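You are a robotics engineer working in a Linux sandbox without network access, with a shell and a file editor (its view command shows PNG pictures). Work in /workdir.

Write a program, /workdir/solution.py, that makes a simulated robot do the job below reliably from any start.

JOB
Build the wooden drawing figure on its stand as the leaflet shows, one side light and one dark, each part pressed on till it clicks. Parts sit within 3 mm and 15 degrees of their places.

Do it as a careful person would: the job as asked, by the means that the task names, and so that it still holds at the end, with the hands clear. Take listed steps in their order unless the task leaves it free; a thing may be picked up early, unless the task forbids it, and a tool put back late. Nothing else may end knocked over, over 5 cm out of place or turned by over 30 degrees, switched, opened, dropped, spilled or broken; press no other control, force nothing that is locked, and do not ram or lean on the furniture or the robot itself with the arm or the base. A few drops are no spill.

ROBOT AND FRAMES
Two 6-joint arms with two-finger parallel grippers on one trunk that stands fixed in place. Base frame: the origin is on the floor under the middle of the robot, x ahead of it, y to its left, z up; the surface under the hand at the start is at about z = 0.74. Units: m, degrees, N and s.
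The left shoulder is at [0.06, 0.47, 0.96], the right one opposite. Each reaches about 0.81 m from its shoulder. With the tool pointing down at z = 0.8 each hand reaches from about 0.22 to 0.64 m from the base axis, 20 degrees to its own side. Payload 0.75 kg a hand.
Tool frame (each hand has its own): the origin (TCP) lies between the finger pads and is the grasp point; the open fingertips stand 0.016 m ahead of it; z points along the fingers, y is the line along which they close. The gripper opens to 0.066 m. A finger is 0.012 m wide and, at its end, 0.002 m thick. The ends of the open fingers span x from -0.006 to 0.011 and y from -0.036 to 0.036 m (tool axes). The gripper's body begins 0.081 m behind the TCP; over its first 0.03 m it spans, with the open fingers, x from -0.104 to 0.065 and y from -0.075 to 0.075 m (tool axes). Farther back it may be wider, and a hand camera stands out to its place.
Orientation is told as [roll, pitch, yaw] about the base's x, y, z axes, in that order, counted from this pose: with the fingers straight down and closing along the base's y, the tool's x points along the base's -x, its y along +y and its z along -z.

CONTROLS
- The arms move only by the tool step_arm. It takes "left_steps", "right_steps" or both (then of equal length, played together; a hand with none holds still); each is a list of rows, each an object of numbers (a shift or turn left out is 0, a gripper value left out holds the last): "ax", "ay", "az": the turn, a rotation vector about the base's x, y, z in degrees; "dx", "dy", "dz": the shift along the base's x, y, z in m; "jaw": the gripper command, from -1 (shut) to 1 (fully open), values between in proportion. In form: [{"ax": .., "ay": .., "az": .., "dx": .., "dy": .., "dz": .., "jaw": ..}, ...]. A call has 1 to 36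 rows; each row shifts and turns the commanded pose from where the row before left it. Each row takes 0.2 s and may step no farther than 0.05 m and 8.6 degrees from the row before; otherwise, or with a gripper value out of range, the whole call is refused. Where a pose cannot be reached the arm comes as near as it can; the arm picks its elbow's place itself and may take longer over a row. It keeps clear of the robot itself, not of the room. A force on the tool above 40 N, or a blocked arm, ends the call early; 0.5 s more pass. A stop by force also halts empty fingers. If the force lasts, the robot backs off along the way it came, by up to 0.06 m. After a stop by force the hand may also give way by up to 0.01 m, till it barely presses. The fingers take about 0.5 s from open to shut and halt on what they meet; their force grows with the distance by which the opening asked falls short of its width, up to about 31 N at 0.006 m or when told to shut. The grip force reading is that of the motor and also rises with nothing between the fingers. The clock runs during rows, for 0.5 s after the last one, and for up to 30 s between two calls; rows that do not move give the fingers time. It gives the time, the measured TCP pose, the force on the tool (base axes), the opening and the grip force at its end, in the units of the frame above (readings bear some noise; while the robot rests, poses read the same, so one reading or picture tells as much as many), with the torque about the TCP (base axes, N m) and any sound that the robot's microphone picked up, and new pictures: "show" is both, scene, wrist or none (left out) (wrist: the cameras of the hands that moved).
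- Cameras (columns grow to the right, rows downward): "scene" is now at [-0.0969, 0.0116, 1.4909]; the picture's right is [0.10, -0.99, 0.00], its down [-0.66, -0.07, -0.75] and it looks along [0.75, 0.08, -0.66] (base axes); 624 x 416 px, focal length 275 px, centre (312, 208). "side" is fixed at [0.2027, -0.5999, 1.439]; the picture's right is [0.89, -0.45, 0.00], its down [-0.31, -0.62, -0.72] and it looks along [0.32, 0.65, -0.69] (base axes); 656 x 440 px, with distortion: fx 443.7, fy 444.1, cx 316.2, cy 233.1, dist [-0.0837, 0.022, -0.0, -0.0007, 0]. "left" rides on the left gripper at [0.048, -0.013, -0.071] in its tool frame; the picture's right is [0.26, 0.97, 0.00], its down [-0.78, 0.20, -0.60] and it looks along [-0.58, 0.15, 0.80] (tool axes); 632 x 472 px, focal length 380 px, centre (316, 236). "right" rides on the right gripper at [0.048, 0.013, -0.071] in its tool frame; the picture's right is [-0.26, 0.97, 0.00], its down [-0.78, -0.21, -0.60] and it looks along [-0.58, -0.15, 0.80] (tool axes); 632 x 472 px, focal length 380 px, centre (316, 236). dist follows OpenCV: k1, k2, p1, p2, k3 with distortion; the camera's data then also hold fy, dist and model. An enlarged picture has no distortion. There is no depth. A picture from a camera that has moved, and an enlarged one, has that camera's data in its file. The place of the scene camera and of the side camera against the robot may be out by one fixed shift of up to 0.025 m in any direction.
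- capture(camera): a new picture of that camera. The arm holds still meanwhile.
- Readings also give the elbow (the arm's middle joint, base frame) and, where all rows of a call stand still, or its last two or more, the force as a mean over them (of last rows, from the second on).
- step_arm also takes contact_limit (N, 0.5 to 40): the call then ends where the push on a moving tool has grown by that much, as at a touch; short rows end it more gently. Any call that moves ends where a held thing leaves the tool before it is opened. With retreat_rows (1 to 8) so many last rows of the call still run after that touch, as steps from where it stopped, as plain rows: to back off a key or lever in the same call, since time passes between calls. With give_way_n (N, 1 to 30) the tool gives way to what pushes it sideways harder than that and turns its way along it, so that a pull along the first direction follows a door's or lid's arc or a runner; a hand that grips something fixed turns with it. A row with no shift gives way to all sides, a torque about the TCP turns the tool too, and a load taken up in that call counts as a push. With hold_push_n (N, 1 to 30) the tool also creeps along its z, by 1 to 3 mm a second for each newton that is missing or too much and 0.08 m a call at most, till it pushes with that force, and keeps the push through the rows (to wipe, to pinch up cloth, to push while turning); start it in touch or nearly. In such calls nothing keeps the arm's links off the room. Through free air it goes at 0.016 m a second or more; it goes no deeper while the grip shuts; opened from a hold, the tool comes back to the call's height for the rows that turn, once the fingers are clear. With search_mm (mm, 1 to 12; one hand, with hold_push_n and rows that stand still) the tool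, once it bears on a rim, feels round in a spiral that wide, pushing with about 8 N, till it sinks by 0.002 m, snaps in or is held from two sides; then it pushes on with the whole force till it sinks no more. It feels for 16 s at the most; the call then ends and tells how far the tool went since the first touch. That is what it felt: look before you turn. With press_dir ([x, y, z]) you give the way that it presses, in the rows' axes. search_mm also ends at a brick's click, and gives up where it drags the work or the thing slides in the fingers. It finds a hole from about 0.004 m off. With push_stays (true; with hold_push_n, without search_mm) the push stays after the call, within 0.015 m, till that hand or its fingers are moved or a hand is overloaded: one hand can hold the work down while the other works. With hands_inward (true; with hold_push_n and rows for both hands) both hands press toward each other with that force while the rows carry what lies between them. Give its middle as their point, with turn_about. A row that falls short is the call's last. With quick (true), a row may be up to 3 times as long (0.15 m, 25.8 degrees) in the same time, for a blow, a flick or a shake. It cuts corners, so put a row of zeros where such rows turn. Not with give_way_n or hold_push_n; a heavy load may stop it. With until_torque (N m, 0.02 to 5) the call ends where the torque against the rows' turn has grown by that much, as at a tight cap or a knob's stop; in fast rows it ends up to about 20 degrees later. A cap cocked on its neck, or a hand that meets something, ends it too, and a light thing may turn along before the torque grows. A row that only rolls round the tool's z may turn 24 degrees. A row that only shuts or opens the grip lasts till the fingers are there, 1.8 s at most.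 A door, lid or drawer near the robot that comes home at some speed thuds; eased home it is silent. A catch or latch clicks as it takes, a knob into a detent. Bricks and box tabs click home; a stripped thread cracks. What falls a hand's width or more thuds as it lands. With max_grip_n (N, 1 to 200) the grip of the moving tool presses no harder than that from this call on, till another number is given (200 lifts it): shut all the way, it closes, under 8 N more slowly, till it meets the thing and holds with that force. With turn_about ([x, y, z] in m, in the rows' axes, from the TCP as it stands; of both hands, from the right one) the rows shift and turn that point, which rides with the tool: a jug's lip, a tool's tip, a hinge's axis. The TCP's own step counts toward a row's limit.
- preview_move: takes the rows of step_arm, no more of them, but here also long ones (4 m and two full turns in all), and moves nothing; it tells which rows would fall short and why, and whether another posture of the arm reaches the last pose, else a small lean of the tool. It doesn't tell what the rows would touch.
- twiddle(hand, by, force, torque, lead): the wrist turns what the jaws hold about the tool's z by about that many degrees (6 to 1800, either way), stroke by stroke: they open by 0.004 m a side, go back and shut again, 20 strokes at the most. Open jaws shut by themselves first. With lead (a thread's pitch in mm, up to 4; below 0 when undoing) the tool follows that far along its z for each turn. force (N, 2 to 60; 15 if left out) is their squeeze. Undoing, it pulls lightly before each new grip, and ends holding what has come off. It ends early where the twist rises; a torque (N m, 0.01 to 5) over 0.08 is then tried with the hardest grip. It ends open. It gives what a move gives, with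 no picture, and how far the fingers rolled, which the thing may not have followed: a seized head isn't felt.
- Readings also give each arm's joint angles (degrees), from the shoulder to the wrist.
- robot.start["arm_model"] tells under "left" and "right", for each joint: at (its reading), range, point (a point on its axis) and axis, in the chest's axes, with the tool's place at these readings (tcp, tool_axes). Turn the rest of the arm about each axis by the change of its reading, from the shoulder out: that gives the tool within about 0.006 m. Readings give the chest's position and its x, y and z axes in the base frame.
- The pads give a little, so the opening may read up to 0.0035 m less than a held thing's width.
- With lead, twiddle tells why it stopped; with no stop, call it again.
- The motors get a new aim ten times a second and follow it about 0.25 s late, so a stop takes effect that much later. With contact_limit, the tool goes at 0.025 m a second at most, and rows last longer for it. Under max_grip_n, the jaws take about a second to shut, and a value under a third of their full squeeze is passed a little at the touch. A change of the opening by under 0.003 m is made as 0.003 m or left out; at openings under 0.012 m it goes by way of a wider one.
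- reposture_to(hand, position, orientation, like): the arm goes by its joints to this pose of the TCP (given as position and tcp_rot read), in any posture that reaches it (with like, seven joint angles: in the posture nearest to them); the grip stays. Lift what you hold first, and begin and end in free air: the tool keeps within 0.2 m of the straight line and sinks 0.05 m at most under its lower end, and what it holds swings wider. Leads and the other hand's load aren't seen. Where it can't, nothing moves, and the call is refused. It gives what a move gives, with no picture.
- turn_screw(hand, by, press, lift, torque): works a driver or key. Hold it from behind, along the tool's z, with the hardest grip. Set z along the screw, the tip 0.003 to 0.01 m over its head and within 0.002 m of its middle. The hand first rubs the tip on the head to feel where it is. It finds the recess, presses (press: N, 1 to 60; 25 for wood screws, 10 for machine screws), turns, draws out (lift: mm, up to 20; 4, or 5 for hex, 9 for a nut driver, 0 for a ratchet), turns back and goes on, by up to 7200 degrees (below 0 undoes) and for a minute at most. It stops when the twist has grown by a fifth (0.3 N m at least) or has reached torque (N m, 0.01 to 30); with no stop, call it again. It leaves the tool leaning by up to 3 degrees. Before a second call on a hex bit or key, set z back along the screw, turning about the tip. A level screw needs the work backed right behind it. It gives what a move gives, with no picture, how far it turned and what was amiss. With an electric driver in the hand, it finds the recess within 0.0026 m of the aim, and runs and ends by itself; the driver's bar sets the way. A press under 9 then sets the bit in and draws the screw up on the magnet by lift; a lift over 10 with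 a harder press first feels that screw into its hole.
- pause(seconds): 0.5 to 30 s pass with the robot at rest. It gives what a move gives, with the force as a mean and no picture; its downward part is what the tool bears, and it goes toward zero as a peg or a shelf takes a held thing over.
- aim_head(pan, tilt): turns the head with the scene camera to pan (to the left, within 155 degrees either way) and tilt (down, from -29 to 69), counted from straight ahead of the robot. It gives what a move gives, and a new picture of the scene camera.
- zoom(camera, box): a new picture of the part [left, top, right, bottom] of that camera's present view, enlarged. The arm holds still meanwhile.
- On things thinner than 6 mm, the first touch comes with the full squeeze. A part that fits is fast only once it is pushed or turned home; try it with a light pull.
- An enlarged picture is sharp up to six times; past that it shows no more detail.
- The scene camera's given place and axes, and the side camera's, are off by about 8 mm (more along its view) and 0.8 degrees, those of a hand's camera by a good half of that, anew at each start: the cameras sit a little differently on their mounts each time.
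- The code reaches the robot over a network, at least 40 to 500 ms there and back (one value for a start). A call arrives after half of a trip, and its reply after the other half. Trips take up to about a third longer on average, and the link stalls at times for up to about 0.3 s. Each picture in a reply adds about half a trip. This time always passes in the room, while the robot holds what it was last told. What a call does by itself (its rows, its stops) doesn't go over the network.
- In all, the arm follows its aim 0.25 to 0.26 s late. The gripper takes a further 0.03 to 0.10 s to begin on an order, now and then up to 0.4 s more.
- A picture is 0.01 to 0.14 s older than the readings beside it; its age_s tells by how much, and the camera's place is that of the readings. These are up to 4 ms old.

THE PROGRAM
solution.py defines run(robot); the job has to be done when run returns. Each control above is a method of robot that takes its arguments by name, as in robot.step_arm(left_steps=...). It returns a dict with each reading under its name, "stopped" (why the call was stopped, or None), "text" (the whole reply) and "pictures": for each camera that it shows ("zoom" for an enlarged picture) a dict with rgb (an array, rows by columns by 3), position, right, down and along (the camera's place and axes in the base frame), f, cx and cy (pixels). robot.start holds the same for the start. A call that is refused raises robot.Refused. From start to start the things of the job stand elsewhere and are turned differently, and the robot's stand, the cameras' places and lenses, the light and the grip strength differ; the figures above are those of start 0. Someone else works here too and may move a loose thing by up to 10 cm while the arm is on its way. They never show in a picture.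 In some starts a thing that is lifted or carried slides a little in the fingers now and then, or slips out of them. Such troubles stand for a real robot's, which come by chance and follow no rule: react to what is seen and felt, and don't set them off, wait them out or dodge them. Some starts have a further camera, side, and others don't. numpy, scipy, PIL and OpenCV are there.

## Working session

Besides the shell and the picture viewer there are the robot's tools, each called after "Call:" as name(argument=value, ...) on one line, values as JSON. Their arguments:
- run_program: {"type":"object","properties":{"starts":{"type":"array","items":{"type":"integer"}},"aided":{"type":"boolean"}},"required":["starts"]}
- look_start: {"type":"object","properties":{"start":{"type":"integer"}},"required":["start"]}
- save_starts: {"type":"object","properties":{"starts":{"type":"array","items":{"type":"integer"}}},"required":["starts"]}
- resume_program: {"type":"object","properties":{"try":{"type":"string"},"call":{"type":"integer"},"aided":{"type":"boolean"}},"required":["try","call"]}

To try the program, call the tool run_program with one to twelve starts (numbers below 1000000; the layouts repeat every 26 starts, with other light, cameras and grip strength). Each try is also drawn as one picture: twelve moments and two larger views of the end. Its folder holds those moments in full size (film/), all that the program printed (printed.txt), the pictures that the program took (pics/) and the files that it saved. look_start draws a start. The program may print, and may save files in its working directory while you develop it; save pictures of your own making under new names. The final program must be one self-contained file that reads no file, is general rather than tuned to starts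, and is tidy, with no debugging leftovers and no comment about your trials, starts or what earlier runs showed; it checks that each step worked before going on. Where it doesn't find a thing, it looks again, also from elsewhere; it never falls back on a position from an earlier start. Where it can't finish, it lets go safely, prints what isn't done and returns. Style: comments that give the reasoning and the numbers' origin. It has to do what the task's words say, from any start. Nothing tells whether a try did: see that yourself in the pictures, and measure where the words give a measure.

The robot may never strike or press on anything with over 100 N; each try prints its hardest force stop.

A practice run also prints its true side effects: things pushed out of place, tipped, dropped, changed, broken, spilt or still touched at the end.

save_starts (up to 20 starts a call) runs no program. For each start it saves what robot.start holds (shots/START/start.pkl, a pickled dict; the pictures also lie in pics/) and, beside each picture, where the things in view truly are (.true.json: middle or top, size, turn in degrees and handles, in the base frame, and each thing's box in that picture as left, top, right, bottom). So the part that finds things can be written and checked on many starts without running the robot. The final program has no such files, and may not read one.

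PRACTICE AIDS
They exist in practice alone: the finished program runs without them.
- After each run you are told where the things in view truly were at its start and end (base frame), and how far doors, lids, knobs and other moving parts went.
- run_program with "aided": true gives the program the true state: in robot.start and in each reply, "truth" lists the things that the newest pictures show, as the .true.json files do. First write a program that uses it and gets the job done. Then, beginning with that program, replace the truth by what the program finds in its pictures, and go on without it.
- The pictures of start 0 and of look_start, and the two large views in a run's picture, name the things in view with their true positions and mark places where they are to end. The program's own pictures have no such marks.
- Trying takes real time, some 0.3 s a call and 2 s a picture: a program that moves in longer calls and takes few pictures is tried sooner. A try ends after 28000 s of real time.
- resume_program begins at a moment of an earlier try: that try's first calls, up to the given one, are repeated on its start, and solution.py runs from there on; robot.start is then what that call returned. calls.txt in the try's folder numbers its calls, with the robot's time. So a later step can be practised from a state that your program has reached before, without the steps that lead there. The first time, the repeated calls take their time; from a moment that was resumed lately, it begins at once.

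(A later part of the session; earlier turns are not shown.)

```bash
cd /workdir && cat src/e_survey.py src/h_job.py src/z_debug.py
```

```text
# ---------------------------------------------------------------------------
# Finding things on the table
# ---------------------------------------------------------------------------

# The part of the table that is searched (x and y ranges): all that the arms can reach.
AREA = np.array([[0.20, 0.80], [-0.56, 0.56]])
# How far a part's axis tilts from the upright when it lies; this follows from its taper.
LYING = {"shin": 87, "thigh": 86, "upper arm": 93, "forearm": 92, "hand": 98, "hips": 100, "chest": 86, "head": 78}
ROUND = ("shin", "thigh", "upper arm", "forearm", "head")
LIMBS = ("shin", "thigh", "upper arm", "forearm", "hand")


def rests(name):
    """The ways in which a part can rest, as poses with its middle over the origin. Upright is the last."""
    kind = kind_of(name)
    ways = [rx(LYING[kind] * DEG)] if kind in LYING else [ry(np.pi / 2), ry(-np.pi / 2)] if kind == "foot" else []
    if kind == "chest":
        ways.append(ways[0] @ rz(np.pi))
    thing = Thing(name, None)
    ways = [way @ shift(*-thing.middle) for way in ways + [np.eye(4)]]
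    return [shift(0, 0, -apply(way, thing.points)[:, 2].min()) @ way for way in ways]


RESTS = {name: rests(name) for name in SHAPES}


@functools.cache
def symmetries(name):
    """The turns that leave a part looking the same."""
    kind = kind_of(name)
    step = 10 if kind in ROUND else 180 if kind in ("hips", "hand") else 360
    return np.array([rz(a * DEG) for a in range(0, 360, step)])


def lean(thing):
    """The turn (a rotation vector) that would lay a thing as it rests on a flat floor."""
    ups = (np.array(RESTS[thing.name])[:, None] @ symmetries(thing.name))[..., 2, :3].reshape(-1, 3)
    return swing(thing.T[:3, :3] @ ups[(ups @ thing.T[2, :3]).argmax()], UP)


class Board(Thing):
    """The board that the kit lies on. Its frame is at the middle of its top."""

    def __init__(self, T):
        across, along, thick = np.divide(BOARD, (2, 2, 1))
        super().__init__("board", T, [box((-across, across), (-along, along), (-thick, 0), "board")])

    def inside(self, points):
        """How far points lie within its edges."""
        return (np.multiply(BOARD[:2], MM / 2) - np.abs(apply(inv(self.T), points)[..., :2])).min(-1)

    def floor(self, points):
        """The height of what lies under points. The step is spread over 8 mm, as places are no surer."""
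        return TABLE + (FLOOR - TABLE) * ramp(self.inside(points), -1 * MM, 7 * MM)

    def bear(self, thing, eye):
        """Slides a thing along the line of sight till it rests on table or board.

        A picture hardly tells its distance, nor a lean of a few degrees.
        """
        if np.linalg.norm(lean(thing)) < 6 * DEG:
            thing.T = turn(lean(thing), thing.centre) @ thing.T
        way = unit(thing.centre - eye)
        for _ in range(3):
            points = apply(thing.T, thing.points)
            high = (points[:, 2] - self.floor(points)).min()
            thing.T = shift(*(way / -way[2] if way[2] < -0.4 else -UP) * high * 0.9) @ thing.T


def lying_slack(thing, shifts=4.0, turns=10.0):
    """A loose thing may be off in the table's plane; it may also lean on a pin or the board's edge."""
    return Slack([thing], shift(*thing.centre), (shifts, shifts, 0.4), (turns / 2, turns / 2, turns))


def neutral(rgb):
    """The colour that grey would have among these pixels, at the brightness of table and board.

    Against green, the table's red and blue are -0.12 and -0.15 (log), the board's -0.02 and 0.07.
    """
    tints = np.log((rgb + 8) / (rgb[:, 1:2] + 8))
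    cast = tints - np.where(tints[:, 2:] > -0.04, (-0.02, 0, 0.07), (-0.12, 0, -0.15))
    plain = np.abs(cast).max(1) < 0.11
    if plain.sum() < 500:
        return np.median(rgb[:, 1])
    return np.median(rgb[plain, 1]) * np.exp(np.median(cast[plain], 0))


class TopView:
    """Pictures from one standpoint, laid onto the table's plane at 1 mm a pixel (rows: x, columns: y)."""

    def __init__(self, views, screens=()):
        self.views, self.screens, self.eye = views, screens, views[0].T[:3, 3]
        xs, ys = (np.arange(low, high, MM) for low, high in AREA)
        self.grid = np.stack([*np.meshgrid(xs, ys, indexing="ij"), np.full((len(xs), len(ys)), FLOOR)], -1)
        self.rgb = np.zeros(self.grid.shape, np.float32)
        self.wood = np.zeros(self.grid.shape[:2], np.float32)
        self.seen = np.zeros(self.grid.shape[:2], bool)
        for view in views:
            pixels, depth = view.project(self.grid)
            shown = view.holds(pixels, 1) & (depth > 0.02)
            if not shown.any():
                continue
            rgb, wood = sample(view.rgb, pixels)[shown], sample(view.wood, pixels)[shown]
            self.rgb[shown] = rgb / neutral(rgb)
            self.wood[shown] = wood
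            self.seen |= shown
        for screen in screens:
            self.seen &= self.cover(screen) == 0
        self.wood *= self.seen
        pale = ramp(self.rgb[..., 0], 0.9, 1.15)
        self.light, self.dark = self.wood * (0.5 + 0.5 * pale), self.wood * (1 - 0.9 * pale)

    def cells(self, points):
        """Where points show in the top view (column, row)."""
        drop = np.maximum(self.eye[2] - points[..., 2:], 0.01)
        flat = self.eye[:2] + (points[..., :2] - self.eye[:2]) * (self.eye[2] - FLOOR) / drop
        return np.clip((flat - AREA[:, 0]) / MM, -5000, 5000)[..., ::-1].astype(np.float32)

    def cover(self, thing, stuffs=("light", "dark", "black")):
        """The mask of what a thing covers."""
        return painted([self.cells(apply(thing.T, piece.points)) for piece in thing.pieces if piece.stuff in stuffs],
                       self.wood.shape)

    def shade(self, name):
        """The map of a part's wood. The other wood counts a little: light parts have shaded rims."""
        return self.wood if name in ("stand", "chest") else self.dark if "dark" in name else self.light

    def likeness(self, thing):
        """How much more of its wood lies within a thing's outline than in a ring around it."""
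        clouds = [self.cells(apply(thing.T, piece.points)) for piece in thing.pieces if piece.stuff != "metal"]
        corner, size = window(np.vstack(clouds), 6)
        weights = stamp(painted([cloud - corner for cloud in clouds], size[::-1]), 9)
        return (cut(self.shade(thing.name), corner, size) * weights).sum()

    def find_board(self):
        r, g, b = np.moveaxis(np.log(self.rgb + 0.05), -1, 0)
        blue = cv2.morphologyEx(((b > g - 0.03) & (b > r + 0.02) & self.seen).astype(np.uint8), cv2.MORPH_OPEN, np.ones((9, 9)))
        blue = cv2.resize(blue.astype(np.float32), None, fx=0.25, fy=0.25, interpolation=cv2.INTER_AREA) - 0.4
        found = []
        for yaw in np.arange(-30, 31, 2) * DEG:
            corners = apply(rz(yaw), np.multiply([(-1, -1, 0), (-1, 1, 0), (1, 1, 0), (1, -1, 0)], BOARD) / 8)[:, 1::-1]
            mask = np.zeros((201, 201), np.float32)
            cv2.fillConvexPoly(mask, np.round(corners + 100).astype(np.int32), 1)
            _, best, _, (column, row) = cv2.minMaxLoc(cv2.matchTemplate(np.pad(blue, 100), mask, cv2.TM_CCORR))
            found.append((best / mask.sum(), yaw, self.grid[4 * row + 2, 4 * column + 2]))
        best, yaw, middle = max(found, key=lambda entry: entry[0])
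        return Board(shift(*middle) @ rz(yaw)) if best > 0.2 else None

    def clutter(self, board, things):
        """Points on what is neither table, board nor part. White beyond the board is the standing leaflet."""
        r, g, b = np.moveaxis(np.log(self.rgb + 0.05), -1, 0)
        other = self.seen & ((g < r + 0.03) | (g > 0.4)) & (board.inside(self.grid) < -0.01)
        local = apply(inv(board.T), self.grid)
        for thing in things:
            other &= cv2.dilate(self.cover(thing), np.ones((13, 13))) == 0
        white = other & (g > 0.3) & (np.abs(r - b) < 0.3) & (local[..., 0] > 0.15) & (np.abs(local[..., 1]) < 0.42)
        points = []
        for mask, grow, heights in ((other, 35, (0.015, 0.035)), (white, 11, np.arange(0, 0.28, 0.015))):
            mask = cv2.morphologyEx(cv2.morphologyEx(mask.astype(np.uint8), cv2.MORPH_CLOSE, np.ones((5, 5))),
                                    cv2.MORPH_OPEN, np.ones((grow, grow)))[::12, ::12]
            if grow == 11:
                mask = mask & (np.cumsum(mask, 0) == 1)
            # The leaflet leans back by about a quarter of its height.
            points += [self.grid[::12, ::12][mask > 0] + (0.25 * height * (grow == 11), 0, height) for height in heights]
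        return np.vstack(points)

    def guesses(self, name, board, blob):
        """The best poses of a part within a blob (left, top, width, height, area), by masks at 2 mm a pixel."""
        middle = self.grid[blob[1] + blob[3] // 2, blob[0] + blob[2] // 2].copy()
        middle[2] = board.floor(middle)
        solid = [piece.points for piece in SHAPES[name] if piece.stuff in ("light", "dark")]
        found = []
        for way in RESTS[name]:
            alike = way[2, 2] > 0.9 and kind_of(name) in ROUND + ("stand",)
            yaws = np.arange(0, 360, 360 if alike else 12) * DEG
            clouds = [self.cells(apply(way, points) @ axis_turns(2, -yaws) + middle) / 2 for points in solid]
            corner, size = window(np.concatenate(clouds, 1).reshape(-1, 2), 3)
            room = np.maximum(blob[2:4] // 2 - size // 3, 8) + size
            start = (blob[:2] + blob[2:4] // 2) // 2 - room // 2
            shade = cv2.resize(cut(self.shade(name), 2 * start, 2 * room), tuple(room), interpolation=cv2.INTER_AREA)
            tried = []
            for k, yaw in enumerate(yaws):
                mask = painted([cloud[k] - corner for cloud in clouds], size[::-1])
                if 4 * mask.sum() > 2.2 * blob[4]:
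                    continue
                _, best, _, at = cv2.minMaxLoc(cv2.matchTemplate(shade, stamp(mask, 5), cv2.TM_CCORR))
                tried.append((best, yaw, middle + np.r_[(start + at - corner)[::-1] * 2 * MM, 0]))
            # A part looks much alike from several sides: keep the best pose of each quarter turn.
            while tried:
                best, yaw, at = max(tried, key=lambda entry: entry[0])
                found.append((best, name, at, shift(*at) @ rz(yaw) @ way))
                tried = [entry for entry in tried if np.cos(entry[1] - yaw) < 0.3]
        return [entry for entry in found if entry[0] > 0.3]

    def turn_stand(self, stand):
        """Turns the stand so that its prints lie on the palest and the darkest patch."""
        spots = np.array([(x, y, 18) for x in (-LEGS, LEGS) for y in range(-28, 10, 4)]) * MM

        def contrast(T):
            cream, dark = sample(self.rgb, self.cells(apply(T, spots))[None]).reshape(2, -1, 3)
            return cream[:, 2].mean() - dark[:, 0].mean()
        stand.T = max((stand.T @ rz(yaw * DEG) for yaw in range(0, 360, 5)), key=contrast)

    def judge(self, thing, board, known, reaches):
        """Fits a guess and gives its merit: up to 1 for its edges, up to 1 for its mask, less for leaning."""
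        views = [view for view in self.views if view.holds(view.project(thing.centre)[0], -60)]
        near = [other for other in known if np.linalg.norm(other.centre - thing.centre) < 0.12]
        fit(views, [thing], [lying_slack(thing)], reaches, [*near, *self.screens])
        board.bear(thing, self.eye)
        thing.merit = thing.score + self.likeness(thing) - 0.25 * np.linalg.norm(lean(thing))
        return thing.merit

    def find(self, names, board, known=(), near=None):
        """Finds these things among the wooden blobs (near a point, if given), apart from the things known."""
        taken = np.zeros(self.wood.shape, np.uint8)
        for thing in known:
            taken |= self.cover(thing)
        free = ((self.wood > 0.5) & (cv2.dilate(taken, np.ones((3, 3))) == 0)).astype(np.uint8)
        _, labels, blobs, _ = cv2.connectedComponentsWithStats(cv2.morphologyEx(free, cv2.MORPH_OPEN, np.ones((5, 5))))
        guesses = []
        for label, blob in enumerate(blobs):
            if label == 0 or blob[4] < 110 or blob[2:4].max() > 330:
                continue
            mine = labels == label
            if near is not None and np.linalg.norm(self.grid[mine] - near, axis=1).min() > 0.03:
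                continue
            pale = (self.light[mine] > self.dark[mine]).sum()
            for name in names:
                if (blob[4] - pale if "dark" in name else pale) > 80:
                    guesses += self.guesses(name, board, blob)
        # Only guesses that come near the best one for their spot are worth fitting, and few of them finely.
        rough = []
        merits, spots = np.array([g[0] for g in guesses]), np.array([g[2] for g in guesses])
        for best, name, at, T in guesses:
            if best > 0.78 * merits[np.linalg.norm(spots - at, axis=1) < 0.012].max():
                thing = Thing(name, T)
                if name == "stand":
                    self.turn_stand(thing)
                if self.judge(thing, board, known, (3.5, 2)) > 0.6:
                    rough.append(thing)
        merits, spots = np.array([t.merit for t in rough]), np.array([t.centre for t in rough])
        fine = [thing for thing, at in zip(rough, spots)
                if thing.merit > merits[np.linalg.norm(spots - at, axis=1) < 0.012].max() - 0.35
                and self.judge(thing, board, known, (2, 1.5, 1)) > 1.0]
        chosen = {}
        for thing in sorted(fine, key=lambda thing: -thing.merit):
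            mask = self.cover(thing)
            if thing.name not in chosen and (mask & taken).sum() < 0.3 * mask.sum():
                chosen[thing.name] = thing
                taken |= mask
        return chosen


def painted(clouds, shape):
    """The mask of the convex hulls of these clouds of pixels."""
    mask = np.zeros(shape, np.uint8)
    for cloud in clouds:
        cv2.fillConvexPoly(mask, np.round(cv2.convexHull(cloud.astype(np.float32)) * 8).astype(np.int32), 1, shift=3)
    return mask


def window(cloud, margin):
    corner = np.floor(cloud.min(0)).astype(int) - margin
    return corner, np.ceil(cloud.max(0)).astype(int) + margin + 1 - corner


def stamp(mask, width):
    """Weights that give the mean within a mask less the mean in a ring around it."""
    ring = cv2.dilate(mask, np.ones((width, width))) - mask
    return mask * np.float32(1 / max(mask.sum(), 1)) - ring * np.float32(1 / max(ring.sum(), 1))


def level(views, board):
    """Corrects the scene camera's height and tilt by the board's known size."""
    # The camera may be off by a fixed 25 mm and a further 8 mm and 0.8 degrees.
    slacks = [Slack(views, shift(*views[0].T[:3, 3]), (0.01, 0.01, 16), (0.8, 0.8, 0.001)),
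              Slack([board], board.T, (30, 30, 0.01), (0.001, 0.001, 5))]
    fit(views, [board], slacks, (20, 15, 10, 6, 4, 3, 2))


# ---------------------------------------------------------------------------
# What to carry where
# ---------------------------------------------------------------------------

# The stand's turn: toes toward the robot, the light side at the left arm.
FACING = rz(-np.pi / 2)


class Foreman(Cell):
    """Chooses the next carry."""

    chosen_site = None

    @property
    def site(self):
        """The stand's pose under the figure."""
        return self.things["stand"].T if self.built else self.chosen_site

    def choose_site(self):
        """Where the stand is to be: on a flat floor, between the arms, with few parts to clear away."""
        stand = self.things["stand"]
        spots = np.array([(x, y, 0) for x in np.arange(0.36, 0.53, 0.01) for y in np.arange(-0.1, 0.11, 0.01)] + [stand.T[:3, 3]])
        spots[:, 2] = self.board.floor(spots)
        pins = KDTree(apply(self.board.T, [(u * MM, v * MM, 0) for u, v in BOARD_PINS])).query(spots)[0]
        inside = self.board.inside(spots)
        costs = ((spots[:, 0] - 0.43) / 0.04) ** 2 + (spots[:, 1] / 0.04) ** 2
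        for thing in self.loose:
            costs += CARRY * (self.distance(thing, spots) < 0.063)
        fair = np.where((pins > 0.065) & ((inside > 0.05) | (inside < -0.068)), costs, np.inf)[:-1]
        askew = gap(stand.T, FACING)[1]
        if askew < 15 * DEG and stand.T[2, 2] > np.cos(3 * DEG) and not -0.056 < inside[-1] < 0.04 and costs[-1] < fair.min() + CARRY:
            return stand.T
        return shift(*spots[fair.argmin()]) @ FACING

    def distance(self, thing, spots):
        return KDTree(apply(thing.T, skin(thing.name, 8 * MM))[:, :2]).query(spots[..., :2])[0]

    def planner(self, name, ahead=False, rough=False):
        """The planner for a part. Ahead: with the figure as it will be at that part's turn."""
        thing, coming = self.things[name], self.to_do[:self.to_do.index(name)]
        now = later = self.obstacles(thing)
        if coming:
            things = [other for other in now.things if other.name not in coming]
            later = Obstacles(self.board, things + [Thing(n, self.site @ seat_of(n)) for n in coming], self.clutter)
        return Planner(self.arms, thing, (self.site @ seat_of(name))[None], later if ahead else now, self.spent, later, rough)

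    def detour(self, name, rough=False):
        """The best step that puts a thing down somewhere better."""
        plan, kind = self.planner(name, rough=rough), kind_of(name)
        if name == "stand":
            spots, ways, yaws = [(self.site[:3, 3], 0)], [np.eye(4)], range(0, 360, 30)
        else:
            # Slim parts would topple if they were stood up.
            spots = plan.obstacles.free_spots(plan.thing, self.site[:3, 3])
            ways, yaws = RESTS[name][:None if kind in ("foot", "hips", "chest") else -1], range(0, 360, 30)
        options = [(shift(*spot) @ rz(yaw * DEG) @ way, cost + (2 if kind == "chest" and way[2, 2] > 0.9 else 0))
                   for spot, cost in spots for way in ways for yaw in yaws]
        step = plan.by_way_of(*map(np.array, zip(*options))) if options else None
        return self.detour(name, rough=True) if (step is None or step.cost > 30) and not rough and name != "stand" else step

    def next_step(self, name):
        """The next carry toward getting a thing to its place: which thing, and how."""
        if name == "stand":
            for thing in self.loose:
                if self.distance(thing, self.site[:3, 3]) < 0.063 and (step := self.detour(thing.name)):
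                    return thing.name, step
        step = self.planner(name).direct()
        if step and step.cost < CARRY + 2:
            return name, step
        options = [(step.cost, name, step)] if step else []
        if step := self.detour(name):
            options.append((step.cost + CARRY, name, step))
        if min([option[0] for option in options], default=np.inf) > 25:
            options += self.clearings(name)
        if not options:
            raise Setback(f"no hand can take the {name}")
        return min(options, key=lambda option: option[0])[1:]

    def clearings(self, name):
        """Carries that take another part out of this one's way, with the cost of the whole."""
        thing, options = self.things[name], []
        goal = apply(self.site @ seat_of(name), thing.middle)
        near = {other.name: min(np.linalg.norm(other.centre - at) for at in (thing.centre, goal))
                for other in self.loose if other is not thing}
        for other in sorted((other for other in near if near[other] < 0.16), key=near.get)[:5]:
            kept = self.things.pop(other)
            step = self.planner(name).direct()
            rest = step.cost if step else CARRY + step.cost if (step := self.detour(name)) else np.inf
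            self.things[other] = kept
            if rest < 25 and (step := self.detour(other)):
                options.append((rest + CARRY + min(step.cost, 10), other, step))
                break
        return options

    def hemmed_in(self):
        """A loose part that the growing figure would put out of the hands' reach, and a carry that takes it away."""
        for thing in self.loose:
            if self.distance(thing, self.site[:3, 3]) < 0.17 and thing.name not in (*self.moved, "stand"):
                step = self.planner(thing.name, ahead=True).direct()
                if step and step.cost < 2 * CARRY:
                    self.moved.add(thing.name)
                elif step := self.detour(thing.name):
                    return thing.name, step
        return None, None
import pickle, time, sys, re
np.set_printoptions(precision=2, suppress=True, linewidth=200)
_N = [0]; _T0 = time.time(); _CALLS = [0]; _TRUTH = {}; _LOG = open('log.txt', 'w'); _RAW = open('raw.txt', 'w')
def _draw(v, things, screens=()):
    im = np.clip(v.rgb[:, :, ::-1], 0, 255).astype(np.uint8).copy()
    o = Outline(v, things, screens)
    if len(o.places):
        d, s = o.find(.0008)
        for p, a, b, sc in zip(o.pixels, d, s, o.scale):
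            cv2.circle(im, tuple(np.round(p * 8).astype(int)), 7, (255, 255, 0) if b > .3 and abs(a) < max(.0005, 1 / sc) else (255, 0, 255), -1, cv2.LINE_AA, 3)
    return im
def _short(n): return ''.join(w[:2] for w in n.split()) if 'fore' not in n else n[:2] + 'fa'
def log(*words):
    out = []; words = list(words)
    while words:
        w = words.pop(0)
        if isinstance(w, View):
            things, screens = words.pop(0), words.pop(0); _N[0] += 1
            im = _draw(w, things, screens); cv2.putText(im, '%d' % _N[0], (5, 30), 0, 1, (0, 255, 255), 2)
            cv2.imwrite('d%03d.jpg' % _N[0], im)
            pickle.dump((_CALLS[0], w.T, [(t.name, t.T) for t in things], [(t.name, t.T) for t in screens]), open('d%03d.pkl' % _N[0], 'wb'))
            out.append('d%03d' % _N[0] + ' ' + ' '.join('%s:%.2f' % (_short(t.name), t.score) for t in things if t.seen > 10))
        elif isinstance(w, (float, np.floating)): out.append('%.2f' % w)
        elif isinstance(w, np.ndarray): out.append('[' + ' '.join('%.1f' % x for x in w.ravel()) + ']')
        else: out.append(str(w))
    print('c%d %ds %dp' % (_CALLS[0], time.time() - _T0, time.process_time()), *out, file=_LOG, flush=True)
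class Spy:
    def __init__(s, robot): s._r = robot; s.start = robot.start; s.Refused = robot.Refused
    def __getattr__(s, n):
        def f(**k):
            r = getattr(s._r, n)(**k); _CALLS[0] += 1
            for t in r.get('truth', []): _TRUTH[t['name']] = t
            print('#%d' % _CALLS[0], n, {a: ('%d rows' % len(b), np.round(np.sum([[w.get(x, 0) for x in ('dx', 'dy', 'dz')] for w in b], 0), 4).tolist(), b[-1].get('jaw')) if a.endswith('steps') else b for a, b in k.items()}, '\n' + r['text'], file=_RAW, flush=True)
            extra = [l for l in r['text'].split('\n') if not re.match(r'((left|right) joints allow a turn about the tool.s z of|time_s|(left|right)_(position|tcp_rot|force|mean force|moment|mean moment|finger_gap|grasp_force|joint angles|elbow)|chest (position|axes)|head pan, tilt):', l)]
            if n in ('step_arm', 'reposture_to') and (r['stopped'] or extra): log('reply', n, r['stopped'], extra)
            return r
        return f
import ctypes, glob, os
cv2.setNumThreads(1)
for _f in glob.glob(os.path.dirname(np.__file__) + '/../*.libs/*openblas*'):
    for _n in ('scipy_openblas_set_num_threads64_', 'scipy_openblas_set_num_threads'):
        try: getattr(ctypes.CDLL(_f), _n)(1)
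        except Exception: pass
class _P(pickle.Pickler):
    def persistent_id(s, o):
        if isinstance(o, type) and globals().get(o.__name__) is o: return ('cls', o.__name__)
        if isinstance(o, Spy): return ('robot', 0)
        if isinstance(o, list) and o and isinstance(o[0], Piece):
            for n, p in SHAPES.items():
                if p is o: return ('shape', n)
def dump(c):
    with open('state%04d.pkl' % _CALLS[0], 'wb') as f: _P(f).dump(c)
def restore(path, robot):
    class U(pickle.Unpickler):
        def persistent_load(s, p): return globals()[p[1]] if p[0] == 'cls' else SHAPES[p[1]] if p[0] == 'shape' else robot
    return U(open(path, 'rb')).load()
```

```bash
cd /workdir && cat src/f_plan.py
```

```text
# ---------------------------------------------------------------------------
# Choosing grips and ways
# ---------------------------------------------------------------------------

# Where each kind can be held: a point between the pads (mm); the bearings about its axis from which the
# hand may come (0: from +y, closing across x); how poor a hold that is for pressing it on; whether the
# fingers may meet it there a little askew; and whether they close along its axis instead.
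Hold = collections.namedtuple("Hold", "point bearings cost askew endwise", defaults=(True, False))
HOLDS = {
    "foot": [Hold((0, -10, 8.5), (90, 270), np.inf, askew=False), Hold((0, -12, 8.5), (0, 180), 0),
             Hold((0, -14, 7), (90, 270), np.inf, endwise=True)],
    "shin": [Hold((0, 0, 30), (0,), 0), Hold((0, 0, 42), (0,), 1), Hold((0, 0, 20), (0,), 0.5)],
    "thigh": [Hold((0, 0, 32), (0,), 0), Hold((0, 0, 46), (0,), 1), Hold((0, 0, 22), (0,), 0.5)],
    "upper arm": [Hold((0, 0, 26), (0,), 0), Hold((0, 0, 36), (0,), 0.7)],
    "forearm": [Hold((0, 0, 21), (0,), 0), Hold((0, 0, 28), (0,), 0.7)],
    "hand": [Hold((0, 0, 22), (0, 90), 0)],
    "head": [Hold((0, 0, 29), (0,), 0)],
    "hips": [Hold((0, 0, 13), (0,), 0, askew=False), Hold((0, 0, 13), (90,), 0),
             Hold((-13, 0, 16), (0,), np.inf, endwise=True), Hold((13, 0, 16), (0,), np.inf, endwise=True)],
    "chest": [Hold((0, 0, 28), (0, 180), 0), Hold((0, 0, 22), (0, 180), 0.5), Hold((0, 0, 50), (90, 270), 1),
              Hold((0, 0, 15), (), np.inf)],
    "stand": [Hold((0, 0, 140), range(0, 360, 15), 0, askew=False)],
}
# How far the hand may lean from square to the part's axis, over its pin.
LEANS = (-53, -46, -40, -28, -15, 0, 10, 20, 28, 34, 40, 46, 53, 60, 75, 90)
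# The fingers come down this much wider than the part.
CLEARANCE = 13 * MM
# How far the fingertips reach past the point held. A foot is pressed on with less, to keep them above its sole.
OVERLAP, SHORT_OVERLAP = 9 * MM, 4.5 * MM
# The middle of what the fingertips hold, in the tool's frame.
PINCH = shift(PADS * MM, 0, 8 * MM)

# What one more carry costs, against the costs of grips and postures; and the cost of what leads nowhere.
CARRY, HOPELESS = 6, 45

Grips = collections.namedtuple("Grips", "poses widths overlaps costs askew rough")
# One carry: the part's pose before and after it, the tool's pose on the part, the part's width there,
# and the turn (base axes) by which the fingers meet it askew.
Step = collections.namedtuple("Step", "cost arm start goal grip width twist rough final")


@functools.cache
def skin(name, spacing):
    """Points all over a thing's surface."""
    out = []
    for piece in SHAPES[name]:
        axes = [np.linspace(low, high, int((high - low) / spacing) + 2) for low, high in zip(piece.points.min(0), piece.points.max(0))]
        grid = np.stack(np.meshgrid(*axes), -1).reshape(-1, 3)
        heights = grid @ piece.planes[:, :3].T + piece.planes[:, 3]
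        shell = np.abs(heights.max(1)) < 0.6 * spacing
        out.append((grid - piece.planes[heights.argmax(1), :3] * heights.max(1, keepdims=True))[shell])
    return np.vstack(out)


def grip_on(name, at, lean, flip, overlap=OVERLAP):
    """The tool's pose on a part and the part's width there, or None if the hand doesn't fit.

    In the frame at, the fingers close along x and come from +y, leaning toward +z. Flip turns the hand over.
    """
    z, half, inner = np.array(FINGER)[[4, 2, 0]].T * MM
    along = -np.array([0, np.cos(lean * DEG), np.sin(lean * DEG)])
    T = at @ frame(along, np.cross((-1 if flip else 1, 0, 0), along)) @ shift(-PADS * MM, 0, overlap - z[-1])
    local = apply(inv(T), skin(name, 2 * MM))
    between = local[(local[:, 2] < z[-1]) & (np.abs(local[:, 0] - PADS * MM) < np.interp(local[:, 2], z, half))]
    left, right = ((side * between[:, 1] - np.interp(between[:, 2], z, inner)).max() for side in (1, -1))
    if left + right < STROKE - 3 * MM and min(piece.outside(local[::5]).min() for piece in HAND_BODY) > 10 * MM:
        return T @ shift(0, (left - right) / 2, 0), left + right, overlap
    return None


@functools.cache
def grips_on(name):
    """The grips that hold a part squarely, with their costs for pressing it on."""
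    out = []
    for hold in HOLDS[kind_of(name)]:
        for bearing, lean, flip in itertools.product(hold.bearings, LEANS, (False, True)):
            at = shift(*np.multiply(hold.point, MM)) @ rz(bearing * DEG)
            if hold.endwise:
                at = at @ rx((90 - LYING.get(kind_of(name), 90)) * DEG) @ ry(np.pi / 2)
            # A hand that leans little leaves the joint in view; unflipped, its own camera sees the joint too.
            pressing = hold.cost + ((lean - 20) / 30) ** 2 + 0.5 * flip if lean > -20 else np.inf
            if name == "stand":
                pressing = ((lean - 70) / 30) ** 2 if lean > 20 else np.inf
            for overlap, cost in [(OVERLAP, pressing)] if "foot" not in name else [(OVERLAP, np.inf), (SHORT_OVERLAP, pressing)]:
                if (overlap == OVERLAP or cost < np.inf) and (grip := grip_on(name, at, lean, flip, overlap)):
                    out.append((*grip, cost, hold.askew, 0))
    return out


def rough_grips(thing):
    """Grips from all around on a part as it lies. They only serve to fetch it from where no good one reaches.

    The wider the part is between the pads, the more on the slant they meet it, and the more that costs.
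    """
    points = {hold.point for hold in HOLDS[kind_of(thing.name)] if not hold.endwise}
    found = [grip_on(thing.name, inv(thing.T) @ shift(*apply(thing.T, np.multiply(point, MM))) @ rz(yaw * DEG) @ rx(np.pi / 2), *way)
             for point in sorted(points)[:2] for yaw in range(0, 360, 10) for way in ((28, False), (40, False), (46, True))]
    found = [grip for grip in found if grip]
    return [(*grip, np.inf, False, 6 + 10 * (grip[1] / min(other[1] for other in found) - 1)) for grip in found]


def twisted(T, twists):
    """Tool poses turned about their fingertips."""
    T = T @ PINCH
    T[..., :3, :3] = twists[..., :3, :3] @ T[..., :3, :3]
    return T @ inv(PINCH)


def opening_for(widths, twists):
    return np.minimum(widths + CLEARANCE + 20 * MM * np.abs(twists[..., 0, 1]), STROKE)


BODY_POINTS = np.vstack([piece.points for piece in HAND_BODY])


def on_robot(arm, T):
    """Whether the hand is where the robot won't let it go: at its own base or by the arm's column."""
    points = np.vstack([BODY_POINTS[::2] * (1, 0, 1), np.multiply([(0, -25, 16), (0, 25, 16), (0, -75, -85), (0, 75, -85)], MM)])
    x, y, z = np.moveaxis(points @ np.swapaxes(T[..., :3, :3], -1, -2) + (T[..., None, :3, 3] - arm.shoulder), -1, 0)
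    return ((x < 0.14) & (z < -0.118) | (x < 0.172) & (z < -0.18) | (np.hypot(x, y) < np.where(z < -0.07, 0.18, 0.13))).any(-1)


def strain(arm, T):
    """The cost of postures: none in the middle of the joints' ranges, endless beyond them."""
    q = arm.joints(T)
    spare = np.minimum(q - RANGES[:, 0], RANGES[:, 1] - q)
    # The tool lies up to 6 degrees from where it is read; the straighter the wrist, the more the rolls turn for that.
    spare[..., 3::2] = (spare[..., 3::2] + 7 * DEG) * np.sin(q[..., 4:5]) - 7 * DEG
    cost = 3 * (np.clip(1 - spare / (np.array([10, 10, 30, 15, 20, 15]) * DEG), 0, 1) ** 2).sum(-1)
    cost = np.where((spare < 0).any(-1), np.nan, cost)
    fair = ~np.isnan(cost)
    fair[fair] = ~on_robot(arm, T[fair])
    return np.where(fair, cost, np.inf)


def lowest(T, points):
    return (T[..., 2, :3] @ points.T).min(-1) + T[..., 2, 3]


class Obstacles:
    """What an arm has to keep clear of, as clouds of points, and the table."""

    def __init__(self, board, things, clutter):
        self.board, self.things = board, list(things)
        pins = apply(board.T, [(u * MM, v * MM, z * MM) for u, v in BOARD_PINS for z in (2, 5, 8)])
        self.fine = np.vstack([pins] + [apply(thing.T, skin(thing.name, 3 * MM)) for thing in self.things])
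        self.coarse = np.vstack([pins, clutter] + [apply(thing.T, skin(thing.name, 8 * MM)) for thing in self.things])

    def tips(self, T, opening):
        """How far the fingertips are above the floor, with the board counted 3 mm wider."""
        corners = np.zeros(np.shape(opening) + (4, 3)) + [((PADS + x) * MM, 0, FINGER[0][0] * MM) for x in (-5.5, 5.5) * 2]
        corners[..., 1] = np.multiply.outer(np.add(opening, 2 * MM) / 2, (1, 1, -1, -1))
        corners = corners @ np.swapaxes(T[..., :3, :3], -1, -2) + T[..., None, :3, 3]
        return (corners[..., 2] - np.where(self.board.inside(corners) > -3 * MM, FLOOR, TABLE)).min(-1)

    def backed_off(self, T, opening):
        """Poses drawn back along the fingers till the tips clear the floor, and by how much."""
        back = np.clip((0.5 * MM - self.tips(T, opening)) / np.maximum(-T[..., 2, 2], 0.05), 0, None)
        T = T.copy()
        T[..., :3, 3] -= T[..., :3, 2] * back[..., None]
        return T, back

    def finger_room(self, T, opening):
        near = self.fine[np.abs(self.fine - T[:3, 3]).max(1) < 0.1]
        local = apply(inv(T), np.vstack([near, T[:3, 3] + 1]))
        return min(piece.outside(local).min() for piece in fingers(round(opening, 3)))

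    def body_room(self, arm, T, more=()):
        """The least room around hand and forearm (and more pieces in the tool's frame) at one pose."""
        local = apply(inv(T), self.coarse)
        local = np.vstack([local[np.abs(local + (0.02, 0, 0.09)).max(1) < 0.2], np.ones(3)])
        pieces = [*HAND_BODY, *more]
        room = min(piece.outside(local).min() for piece in pieces)
        room = min(room, min(lowest(T, piece.points) for piece in pieces) - FLOOR)
        elbow, wrist, _ = arm.links(arm.joints(T, anyhow=True))
        high = self.coarse[self.coarse[:, 2] > min(wrist[2], elbow[2]) - 0.08] - wrist
        share = np.clip(high @ (elbow - wrist) / FORE ** 2, 0, 1)
        return min(room, np.linalg.norm(high - share[:, None] * (elbow - wrist), axis=1).min(initial=1) - 0.04)

    def crowding(self, arm, poses, opening, least=6 * MM):
        """The cost of how near the hand comes to things along these poses.

        Fingertips are placed to a millimetre or two and may brush a loose part. The hand's body may be
        6 mm from where it is thought to be.
        """
        body = min(self.body_room(arm, T) for T in poses)
        if body < least:
            return np.inf
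        finger = min(self.finger_room(T, opening) for T in poses)
        if finger < -2 * MM:
            return np.inf
        return (max(0, 4 * MM - finger) / (2 * MM)) ** 2 + (max(0, 20 * MM - body) / (7 * MM)) ** 2

    def reaching(self, arm, T, opening):
        """The cost of the room on the way in to a grip."""
        return self.crowding(arm, [T, T @ shift(0, 0, -0.02), hover(T, 0.04), lookout(T)], opening)

    def free_spots(self, thing, keep_off):
        """A few spots on either side where a part has most room on a flat floor, with their costs."""
        x, y = np.meshgrid(np.arange(0.30, 0.54, 0.015), np.arange(-0.40, 0.41, 0.015))
        spots = np.column_stack([x.ravel(), y.ravel(), np.zeros(x.size)])
        spots[:, 2] = self.board.floor(spots)
        size = np.linalg.norm(thing.points - thing.middle, axis=1).max()
        room = KDTree(self.coarse[self.coarse[:, 2] < FLOOR + 0.1, :2]).query(spots[:, :2])[0]
        room = np.minimum(room, np.abs(self.board.inside(spots)) + 0.01) - size
        costs = (np.where(room > 3 * MM, (1 - ramp(room, 0, 0.035)) ** 2 * 3, np.inf)
                 + ((spots[:, 0] - 0.41) / 0.1) ** 2 + ((np.abs(spots[:, 1]) - 0.2) / 0.12) ** 2
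                 + 20 * ramp(np.linalg.norm((spots - keep_off)[:, :2], axis=1) - size, 0.15, 0.06))
        chosen = []
        for side in (1, 1, 1, -1, -1, -1):
            best = np.where(side * spots[:, 1] > 0, costs, np.inf).argmin()
            if np.isfinite(costs[best]):
                chosen.append((spots[best], costs[best]))
            costs = np.where(np.linalg.norm(spots - spots[best], axis=1) < 0.05, np.inf, costs)
        return chosen

    def vantage(self, arm, point, ways, costs):
        """The hand's pose that shows a point best, with the camera at the end of one of these ways from it."""
        # The point is to show above the picture's middle, clear of the fingers.
        T = np.array([[frame(-way, np.cross(way, (0.6, 0.8, 0.01)), point + way) @ rz(roll * DEG) @ rx(-0.25)
                       for roll in range(0, 360, 15)] for way in ways]) @ inv(arm.camera)
        far = np.abs(arm.joints(T, anyhow=True) - arm.q) @ (0.3, 0.3, 0.3, 0.2, 0.2, 0.2)
        around = self.coarse[np.linalg.norm(self.coarse - point, axis=1) > 0.03] - point

        def extra(index):
            way = ways[index[0]]
            aside = np.linalg.norm(around - np.clip(around @ way / (way @ way), 0, 1)[:, None] * way, axis=1).min()
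            room = self.body_room(arm, T[index], fingers(STROKE))
            return 10 * ramp(aside, 0.025, 0.005) + 5 * ramp(room, 0.06, 0.025) if room > 0.025 else np.inf
        index = cheapest(strain(arm, T) + far + np.asarray(costs)[:, None], extra)[1]
        return T[index] if index else None

    def route(self, arm, goal, wanted):
        """Joint angles that lead from the arm's posture to the goal's with the room wanted; None if none do."""
        more = list(fingers(round(arm.opening, 3)))
        if arm.load:
            held = apply(arm.grip, arm.load.points) / MM
            more.append(Piece(held[ConvexHull(held).vertices], ""))
        ends = [arm.q, goal]
        poses = arm.tool(np.array(ends))
        rooms, spots, cornered = np.array([self.body_room(arm, T, more) for T in poses]), poses[:, :3, 3], on_robot(arm, poses)

        def clear(a, b):
            count = int(np.abs(b - a) @ (0.5, 0.5, 0.4, 0.2, 0.25, 0.12) / 0.02) + 2
            for T in arm.tool(np.linspace(a, b, count))[np.argsort(np.abs(np.arange(count) % 4 - 2), kind="stable")]:
                # Near its ends, the way needs only the room that these have.
                far = np.linalg.norm(T[:3, 3] - spots, axis=1)
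                need = min(wanted, *(rooms - 2 * MM + 0.15 * np.maximum(0, far - 0.06)))
                if self.body_room(arm, T, more) < need or on_robot(arm, T) and not (cornered & (far < 0.05)).any():
                    return False
            return True

        stops = [shift(0, 0, up) @ arm.tool(q) @ shift(0, 0, -back) for q in ends for up, back in ((0.06, 0), (0.04, 0.07), (0.14, 0.04))]
        random = np.random.default_rng(0)
        stops += [shift(x, y * arm.side, z) @ rz(-arm.side * a) @ ry(b)
                  for x, y, z, a, b in random.uniform((0.22, 0.1, 0.9, -0.3, 2.0), (0.5, 0.45, 1.2, 1.5, 3.1), (14, 5))]
        nodes = np.array(ends + [q for q in arm.joints(np.array(stops)) if not np.isnan(q).any()])
        lengths = np.linalg.norm((nodes[:, None] - nodes) * (0.5, 0.5, 0.4, 0.15, 0.2, 0.08), axis=2) + 0.03
        checked = set()
        while True:
            before = dijkstra(lengths, indices=0, return_predecessors=True)[1]
            if before[1] < 0:
                return None
            chain = [1]
            while chain[0]:
                chain.insert(0, before[chain[0]])
            for a, b in zip(chain, chain[1:]):
                if (a, b) not in checked and not clear(nodes[a], nodes[b]):
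                    lengths[a, b] = lengths[b, a] = 0
                    break
                checked.add((a, b))
            else:
                return list(nodes[chain[1:]])


def lookout(T, back=0.075):
    """A pose short of T from which the camera has T's spot in view and the fingers don't hide it."""
    return T @ shift(0.15 * back, 0, -back)


def hover(T, up=0.03, back=0.0):
    return shift(0, 0, up) @ T @ shift(0, 0, -back)


def entry(T):
    """The pose from which a part is brought to its seat: clear of the figure, even if the arm is 15 mm off."""
    return hover(T, 0.03, 0.04)


def table_poses(arm, name, places, grips, obstacles, twists=np.eye(4)):
    """The tool's poses for each place and grip, their costs, and the openings on the way there."""
    T = twisted(places[..., None, :, :] @ grips.poses, twists)
    opening = opening_for(grips.widths, twists) + np.zeros(T.shape[:-2])
    down = -T[..., 2, 2]
    T, back = obstacles.backed_off(T, opening)
    # How far the tips still reach past the part's middle. Along a slim part, a leaning fingertip's corner counts, too.
    corner = 2 * MM if kind_of(name) in ("foot", "head") else 5 * MM
    overlap = grips.overlaps - back + corner * np.minimum(np.abs(T[..., 2, 0]) / np.maximum(down, 0.05), 1)
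    cost = np.full(back.shape, np.inf)
    fair = (overlap > 1.5 * MM) & (down > 0.05) & (lowest(T, BODY_POINTS) > FLOOR + 6 * MM)
    skew = np.arcsin(np.clip(T[fair][:, 2, 1], -1, 1))
    cost[fair] = (strain(arm, T[fair]) + np.minimum(strain(arm, lookout(T[fair])), 20) + (skew / (12 * DEG)) ** 2
                  + (np.clip(5.5 * MM - overlap[fair], 0, None) / (1.2 * MM)) ** 2)
    return T, cost, opening


def cheapest(guesses, extra, limit=60):
    """Goes through options by their first costs, adding the extra cost of each, till none can be cheaper.

    Gives the best total and its index.
    """
    best = np.inf, None
    for flat in np.argsort(guesses, axis=None)[:limit]:
        index = np.unravel_index(flat, guesses.shape)
        if guesses[index] >= best[0] - 0.2:
            break
        total = guesses[index] + extra(index)
        if total < best[0]:
            best = total, index
    return best


def seat_costs(arm, name, T, holds):
    """The first costs of pressing a part on from these tool poses, given those of the holds."""
    cost = holds + np.where(lowest(T, BODY_POINTS) < FLOOR + 6 * MM, np.inf, 0)
    fair = np.isfinite(cost)
    cost[fair] += strain(arm, T[fair]) + strain(arm, entry(T[fair]))
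    if name != "stand":
        # From its own side of the figure, a hand leaves the joint in view of the head and of the other
        # hand. From the other side it would have to reach past the rod.
        side = ("light" in name) - ("dark" in name) or arm.side
        across = side * unit(T[..., :2, 2])[..., 1]
        weight = 3 if kind_of(name) in LIMBS else 1
        cost += np.where(across > 0.3, np.inf, weight * (1.5 * (1 + across) + 2 * (side != arm.side)))
    return cost


def best_seat(arm, T, costs, width, obstacles, room):
    """The least cost of pressing a part on from one of these tool poses, with that much room, and its index."""
    opening = min(width + 5 * MM, STROKE)
    return cheapest(costs, lambda index: 2 * obstacles.crowding(arm, [T[index], entry(T[index])], opening, room), 12)


class Planner:
    """Plans how one part gets to one of its goals: at once, or by way of a spot where it is taken anew.

    The obstacles are those of now, and later those that there will be when it is taken anew.
    """

    def __init__(self, arms, thing, goals, obstacles, spent, later, rough):
        self.arms, self.thing, self.obstacles, self.later, self.spent = arms, thing, obstacles, later, spent
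        self.name, self.turns = thing.name, symmetries(thing.name)
        # Of the poses that look alike, the one with y uppermost comes first, as it does among the rests.
        starts = max(thing.T @ self.turns, key=lambda T: T[2, 1]) @ self.turns
        self.grips = Grips(*map(np.array, zip(*grips_on(self.name), *(rough_grips(Thing(self.name, starts[0])) if rough else []))))
        # A part that leans a little may be met as if it lay flat, and one that can't be reached squarely 12 degrees askew.
        level = turn(lean(thing) * (np.linalg.norm(lean(thing)) < 30 * DEG and kind_of(self.name) not in ROUND))
        self.twists = np.repeat([np.eye(4), level, rz(12 * DEG) @ level, rz(-12 * DEG) @ level], len(starts), 0)
        self.starts, askew = np.tile(starts, (4, 1, 1)), np.where(self.grips.askew, 4, np.inf)
        awkward = np.repeat([self.grips.rough, self.grips.rough + 0.3, askew, askew], len(starts), 0)
        awkward[1:, self.grips.rough > 0] = np.inf
        self.goals = (goals[:, None] @ self.turns).reshape(-1, 4, 4)
        self.takes, self.seats = {}, {}
        for arm in arms:
            T, cost, opening = table_poses(arm, self.name, self.starts, self.grips, obstacles, self.twists[:, None])
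            cost = cost + awkward
            for side, failed in spent[self.name]:
                # Grips like one that has failed cost more.
                cost = cost + 4 * (side == arm.name) * ramp(np.einsum("...ij,ij", T[..., :3, :3], failed[:3, :3]), 2.5, 3)
            self.takes[arm] = T, cost, opening
            T = self.goals[:, None] @ self.grips.poses
            self.seats[arm] = T, seat_costs(arm, self.name, T, self.grips.costs)
        self.seat = functools.cache(self.seat)
        self.take = functools.cache(self.take)

    def seat(self, arm, k):
        """The cost of pressing the part on with this grip, and the goal for it."""
        T, cost = self.seats[arm]
        total, index = best_seat(arm, T[:, k], cost[:, k], self.grips.widths[k], self.later, 12 * MM)
        return total, self.goals[index] if index else None

    def take(self, arm, j, k):
        T, _, opening = self.takes[arm]
        return self.obstacles.reaching(arm, T[j, k], opening[j, k])

    def step(self, cost, arm, j, k, goal, final):
        return Step(cost, arm, self.starts[j], goal, self.grips.poses[k], self.grips.widths[k], self.twists[j],
                    self.grips.rough[k] > 0, final)

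    def direct(self):
        """The best step that takes the part straight to its goal, or None."""
        steps = []
        for arm in self.arms:
            least = self.seats[arm][1].min(0)

            def extra(index):
                seat = self.seat(arm, index[1])[0] - least[index[1]]
                return seat if np.isinf(seat) else seat + self.take(arm, *index)
            total, index = cheapest(self.takes[arm][1] + least, extra, 150)
            if index:
                steps.append(self.step(total, arm, *index, self.seat(arm, index[1])[1], True))
        return min(steps, key=lambda step: step.cost, default=None)

    def by_way_of(self, places, costs):
        """The best step that puts the part down at one of these places, or None. Its cost counts the carries after it."""
        places = places[:, None] @ (self.turns[:1] if kind_of(self.name) in ROUND else self.turns)
        there = {arm: table_poses(arm, self.name, places, self.grips, self.obstacles) for arm in self.arms}
        # Costs by place, arm, symmetry and grip; and by arm and grip, of going on from such a hold.
        touch = np.stack([there[arm][1] for arm in self.arms], 1) + self.grips.rough
        onward = np.array([[[self.seat(arm, k)[0] if usable else np.inf for k, usable in enumerate(row)]]
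                           for arm, row in zip(self.arms, np.isfinite(touch).any((0, 2)))])
        # Carries after the next count double, as nothing is known of the room for them.
        for _ in range(2):
            worth = costs + (touch + onward).min((1, 2, 3))
            onward = np.minimum(onward, 2 * CARRY + (touch + worth[:, None, None, None]).min((0, 2))[:, None])
        ahead = touch + onward
        # A part may be moved just to get it out of the way, while its own seat is still blocked.
        least = np.minimum(ahead.min((1, 2, 3)), HOPELESS)

        @functools.cache
        def go_on(p):
            def extra(index):
                T, _, opening = there[self.arms[index[0]]]
                return self.later.reaching(self.arms[index[0]], T[p][index[1:]], opening[p][index[1:]])
            return min(cheapest(ahead[p], extra, 8)[0], HOPELESS) - least[p]

        # A rough hold may leave the part anyhow between the fingers, so it is only put down as it lay.
        upset = np.where((places[..., 2, :3] @ self.starts[0, 2, :3] < 0.8)[..., None] & (self.grips.rough > 0), np.inf, 0)
        steps = []
        for arm in self.arms:
            cost, (put, put_cost, opening) = self.takes[arm][1], there[arm]
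            usable = np.isfinite(put_cost).any((0, 1))
            first, best = np.full(cost.shape[1], np.inf), {}
            for flat in np.argsort(np.where(usable, cost, np.inf), axis=None)[:200]:
                j, k = np.unravel_index(flat, cost.shape)
                if usable[k] and np.isfinite(cost[j, k]) and k not in best and np.isfinite(self.take(arm, j, k)):
                    first[k], best[k] = cost[j, k] + self.take(arm, j, k), j

            def extra(index):
                return go_on(index[0]) + self.obstacles.reaching(arm, put[index], opening[index])
            total, index = cheapest(first + put_cost + upset + (costs + least)[:, None, None], extra, 200)
            if index:
                p, j, k = index
                steps.append(self.step(total, arm, best[k], k, places[p, j], False))
        return min(steps, key=lambda step: step.cost, default=None)
```

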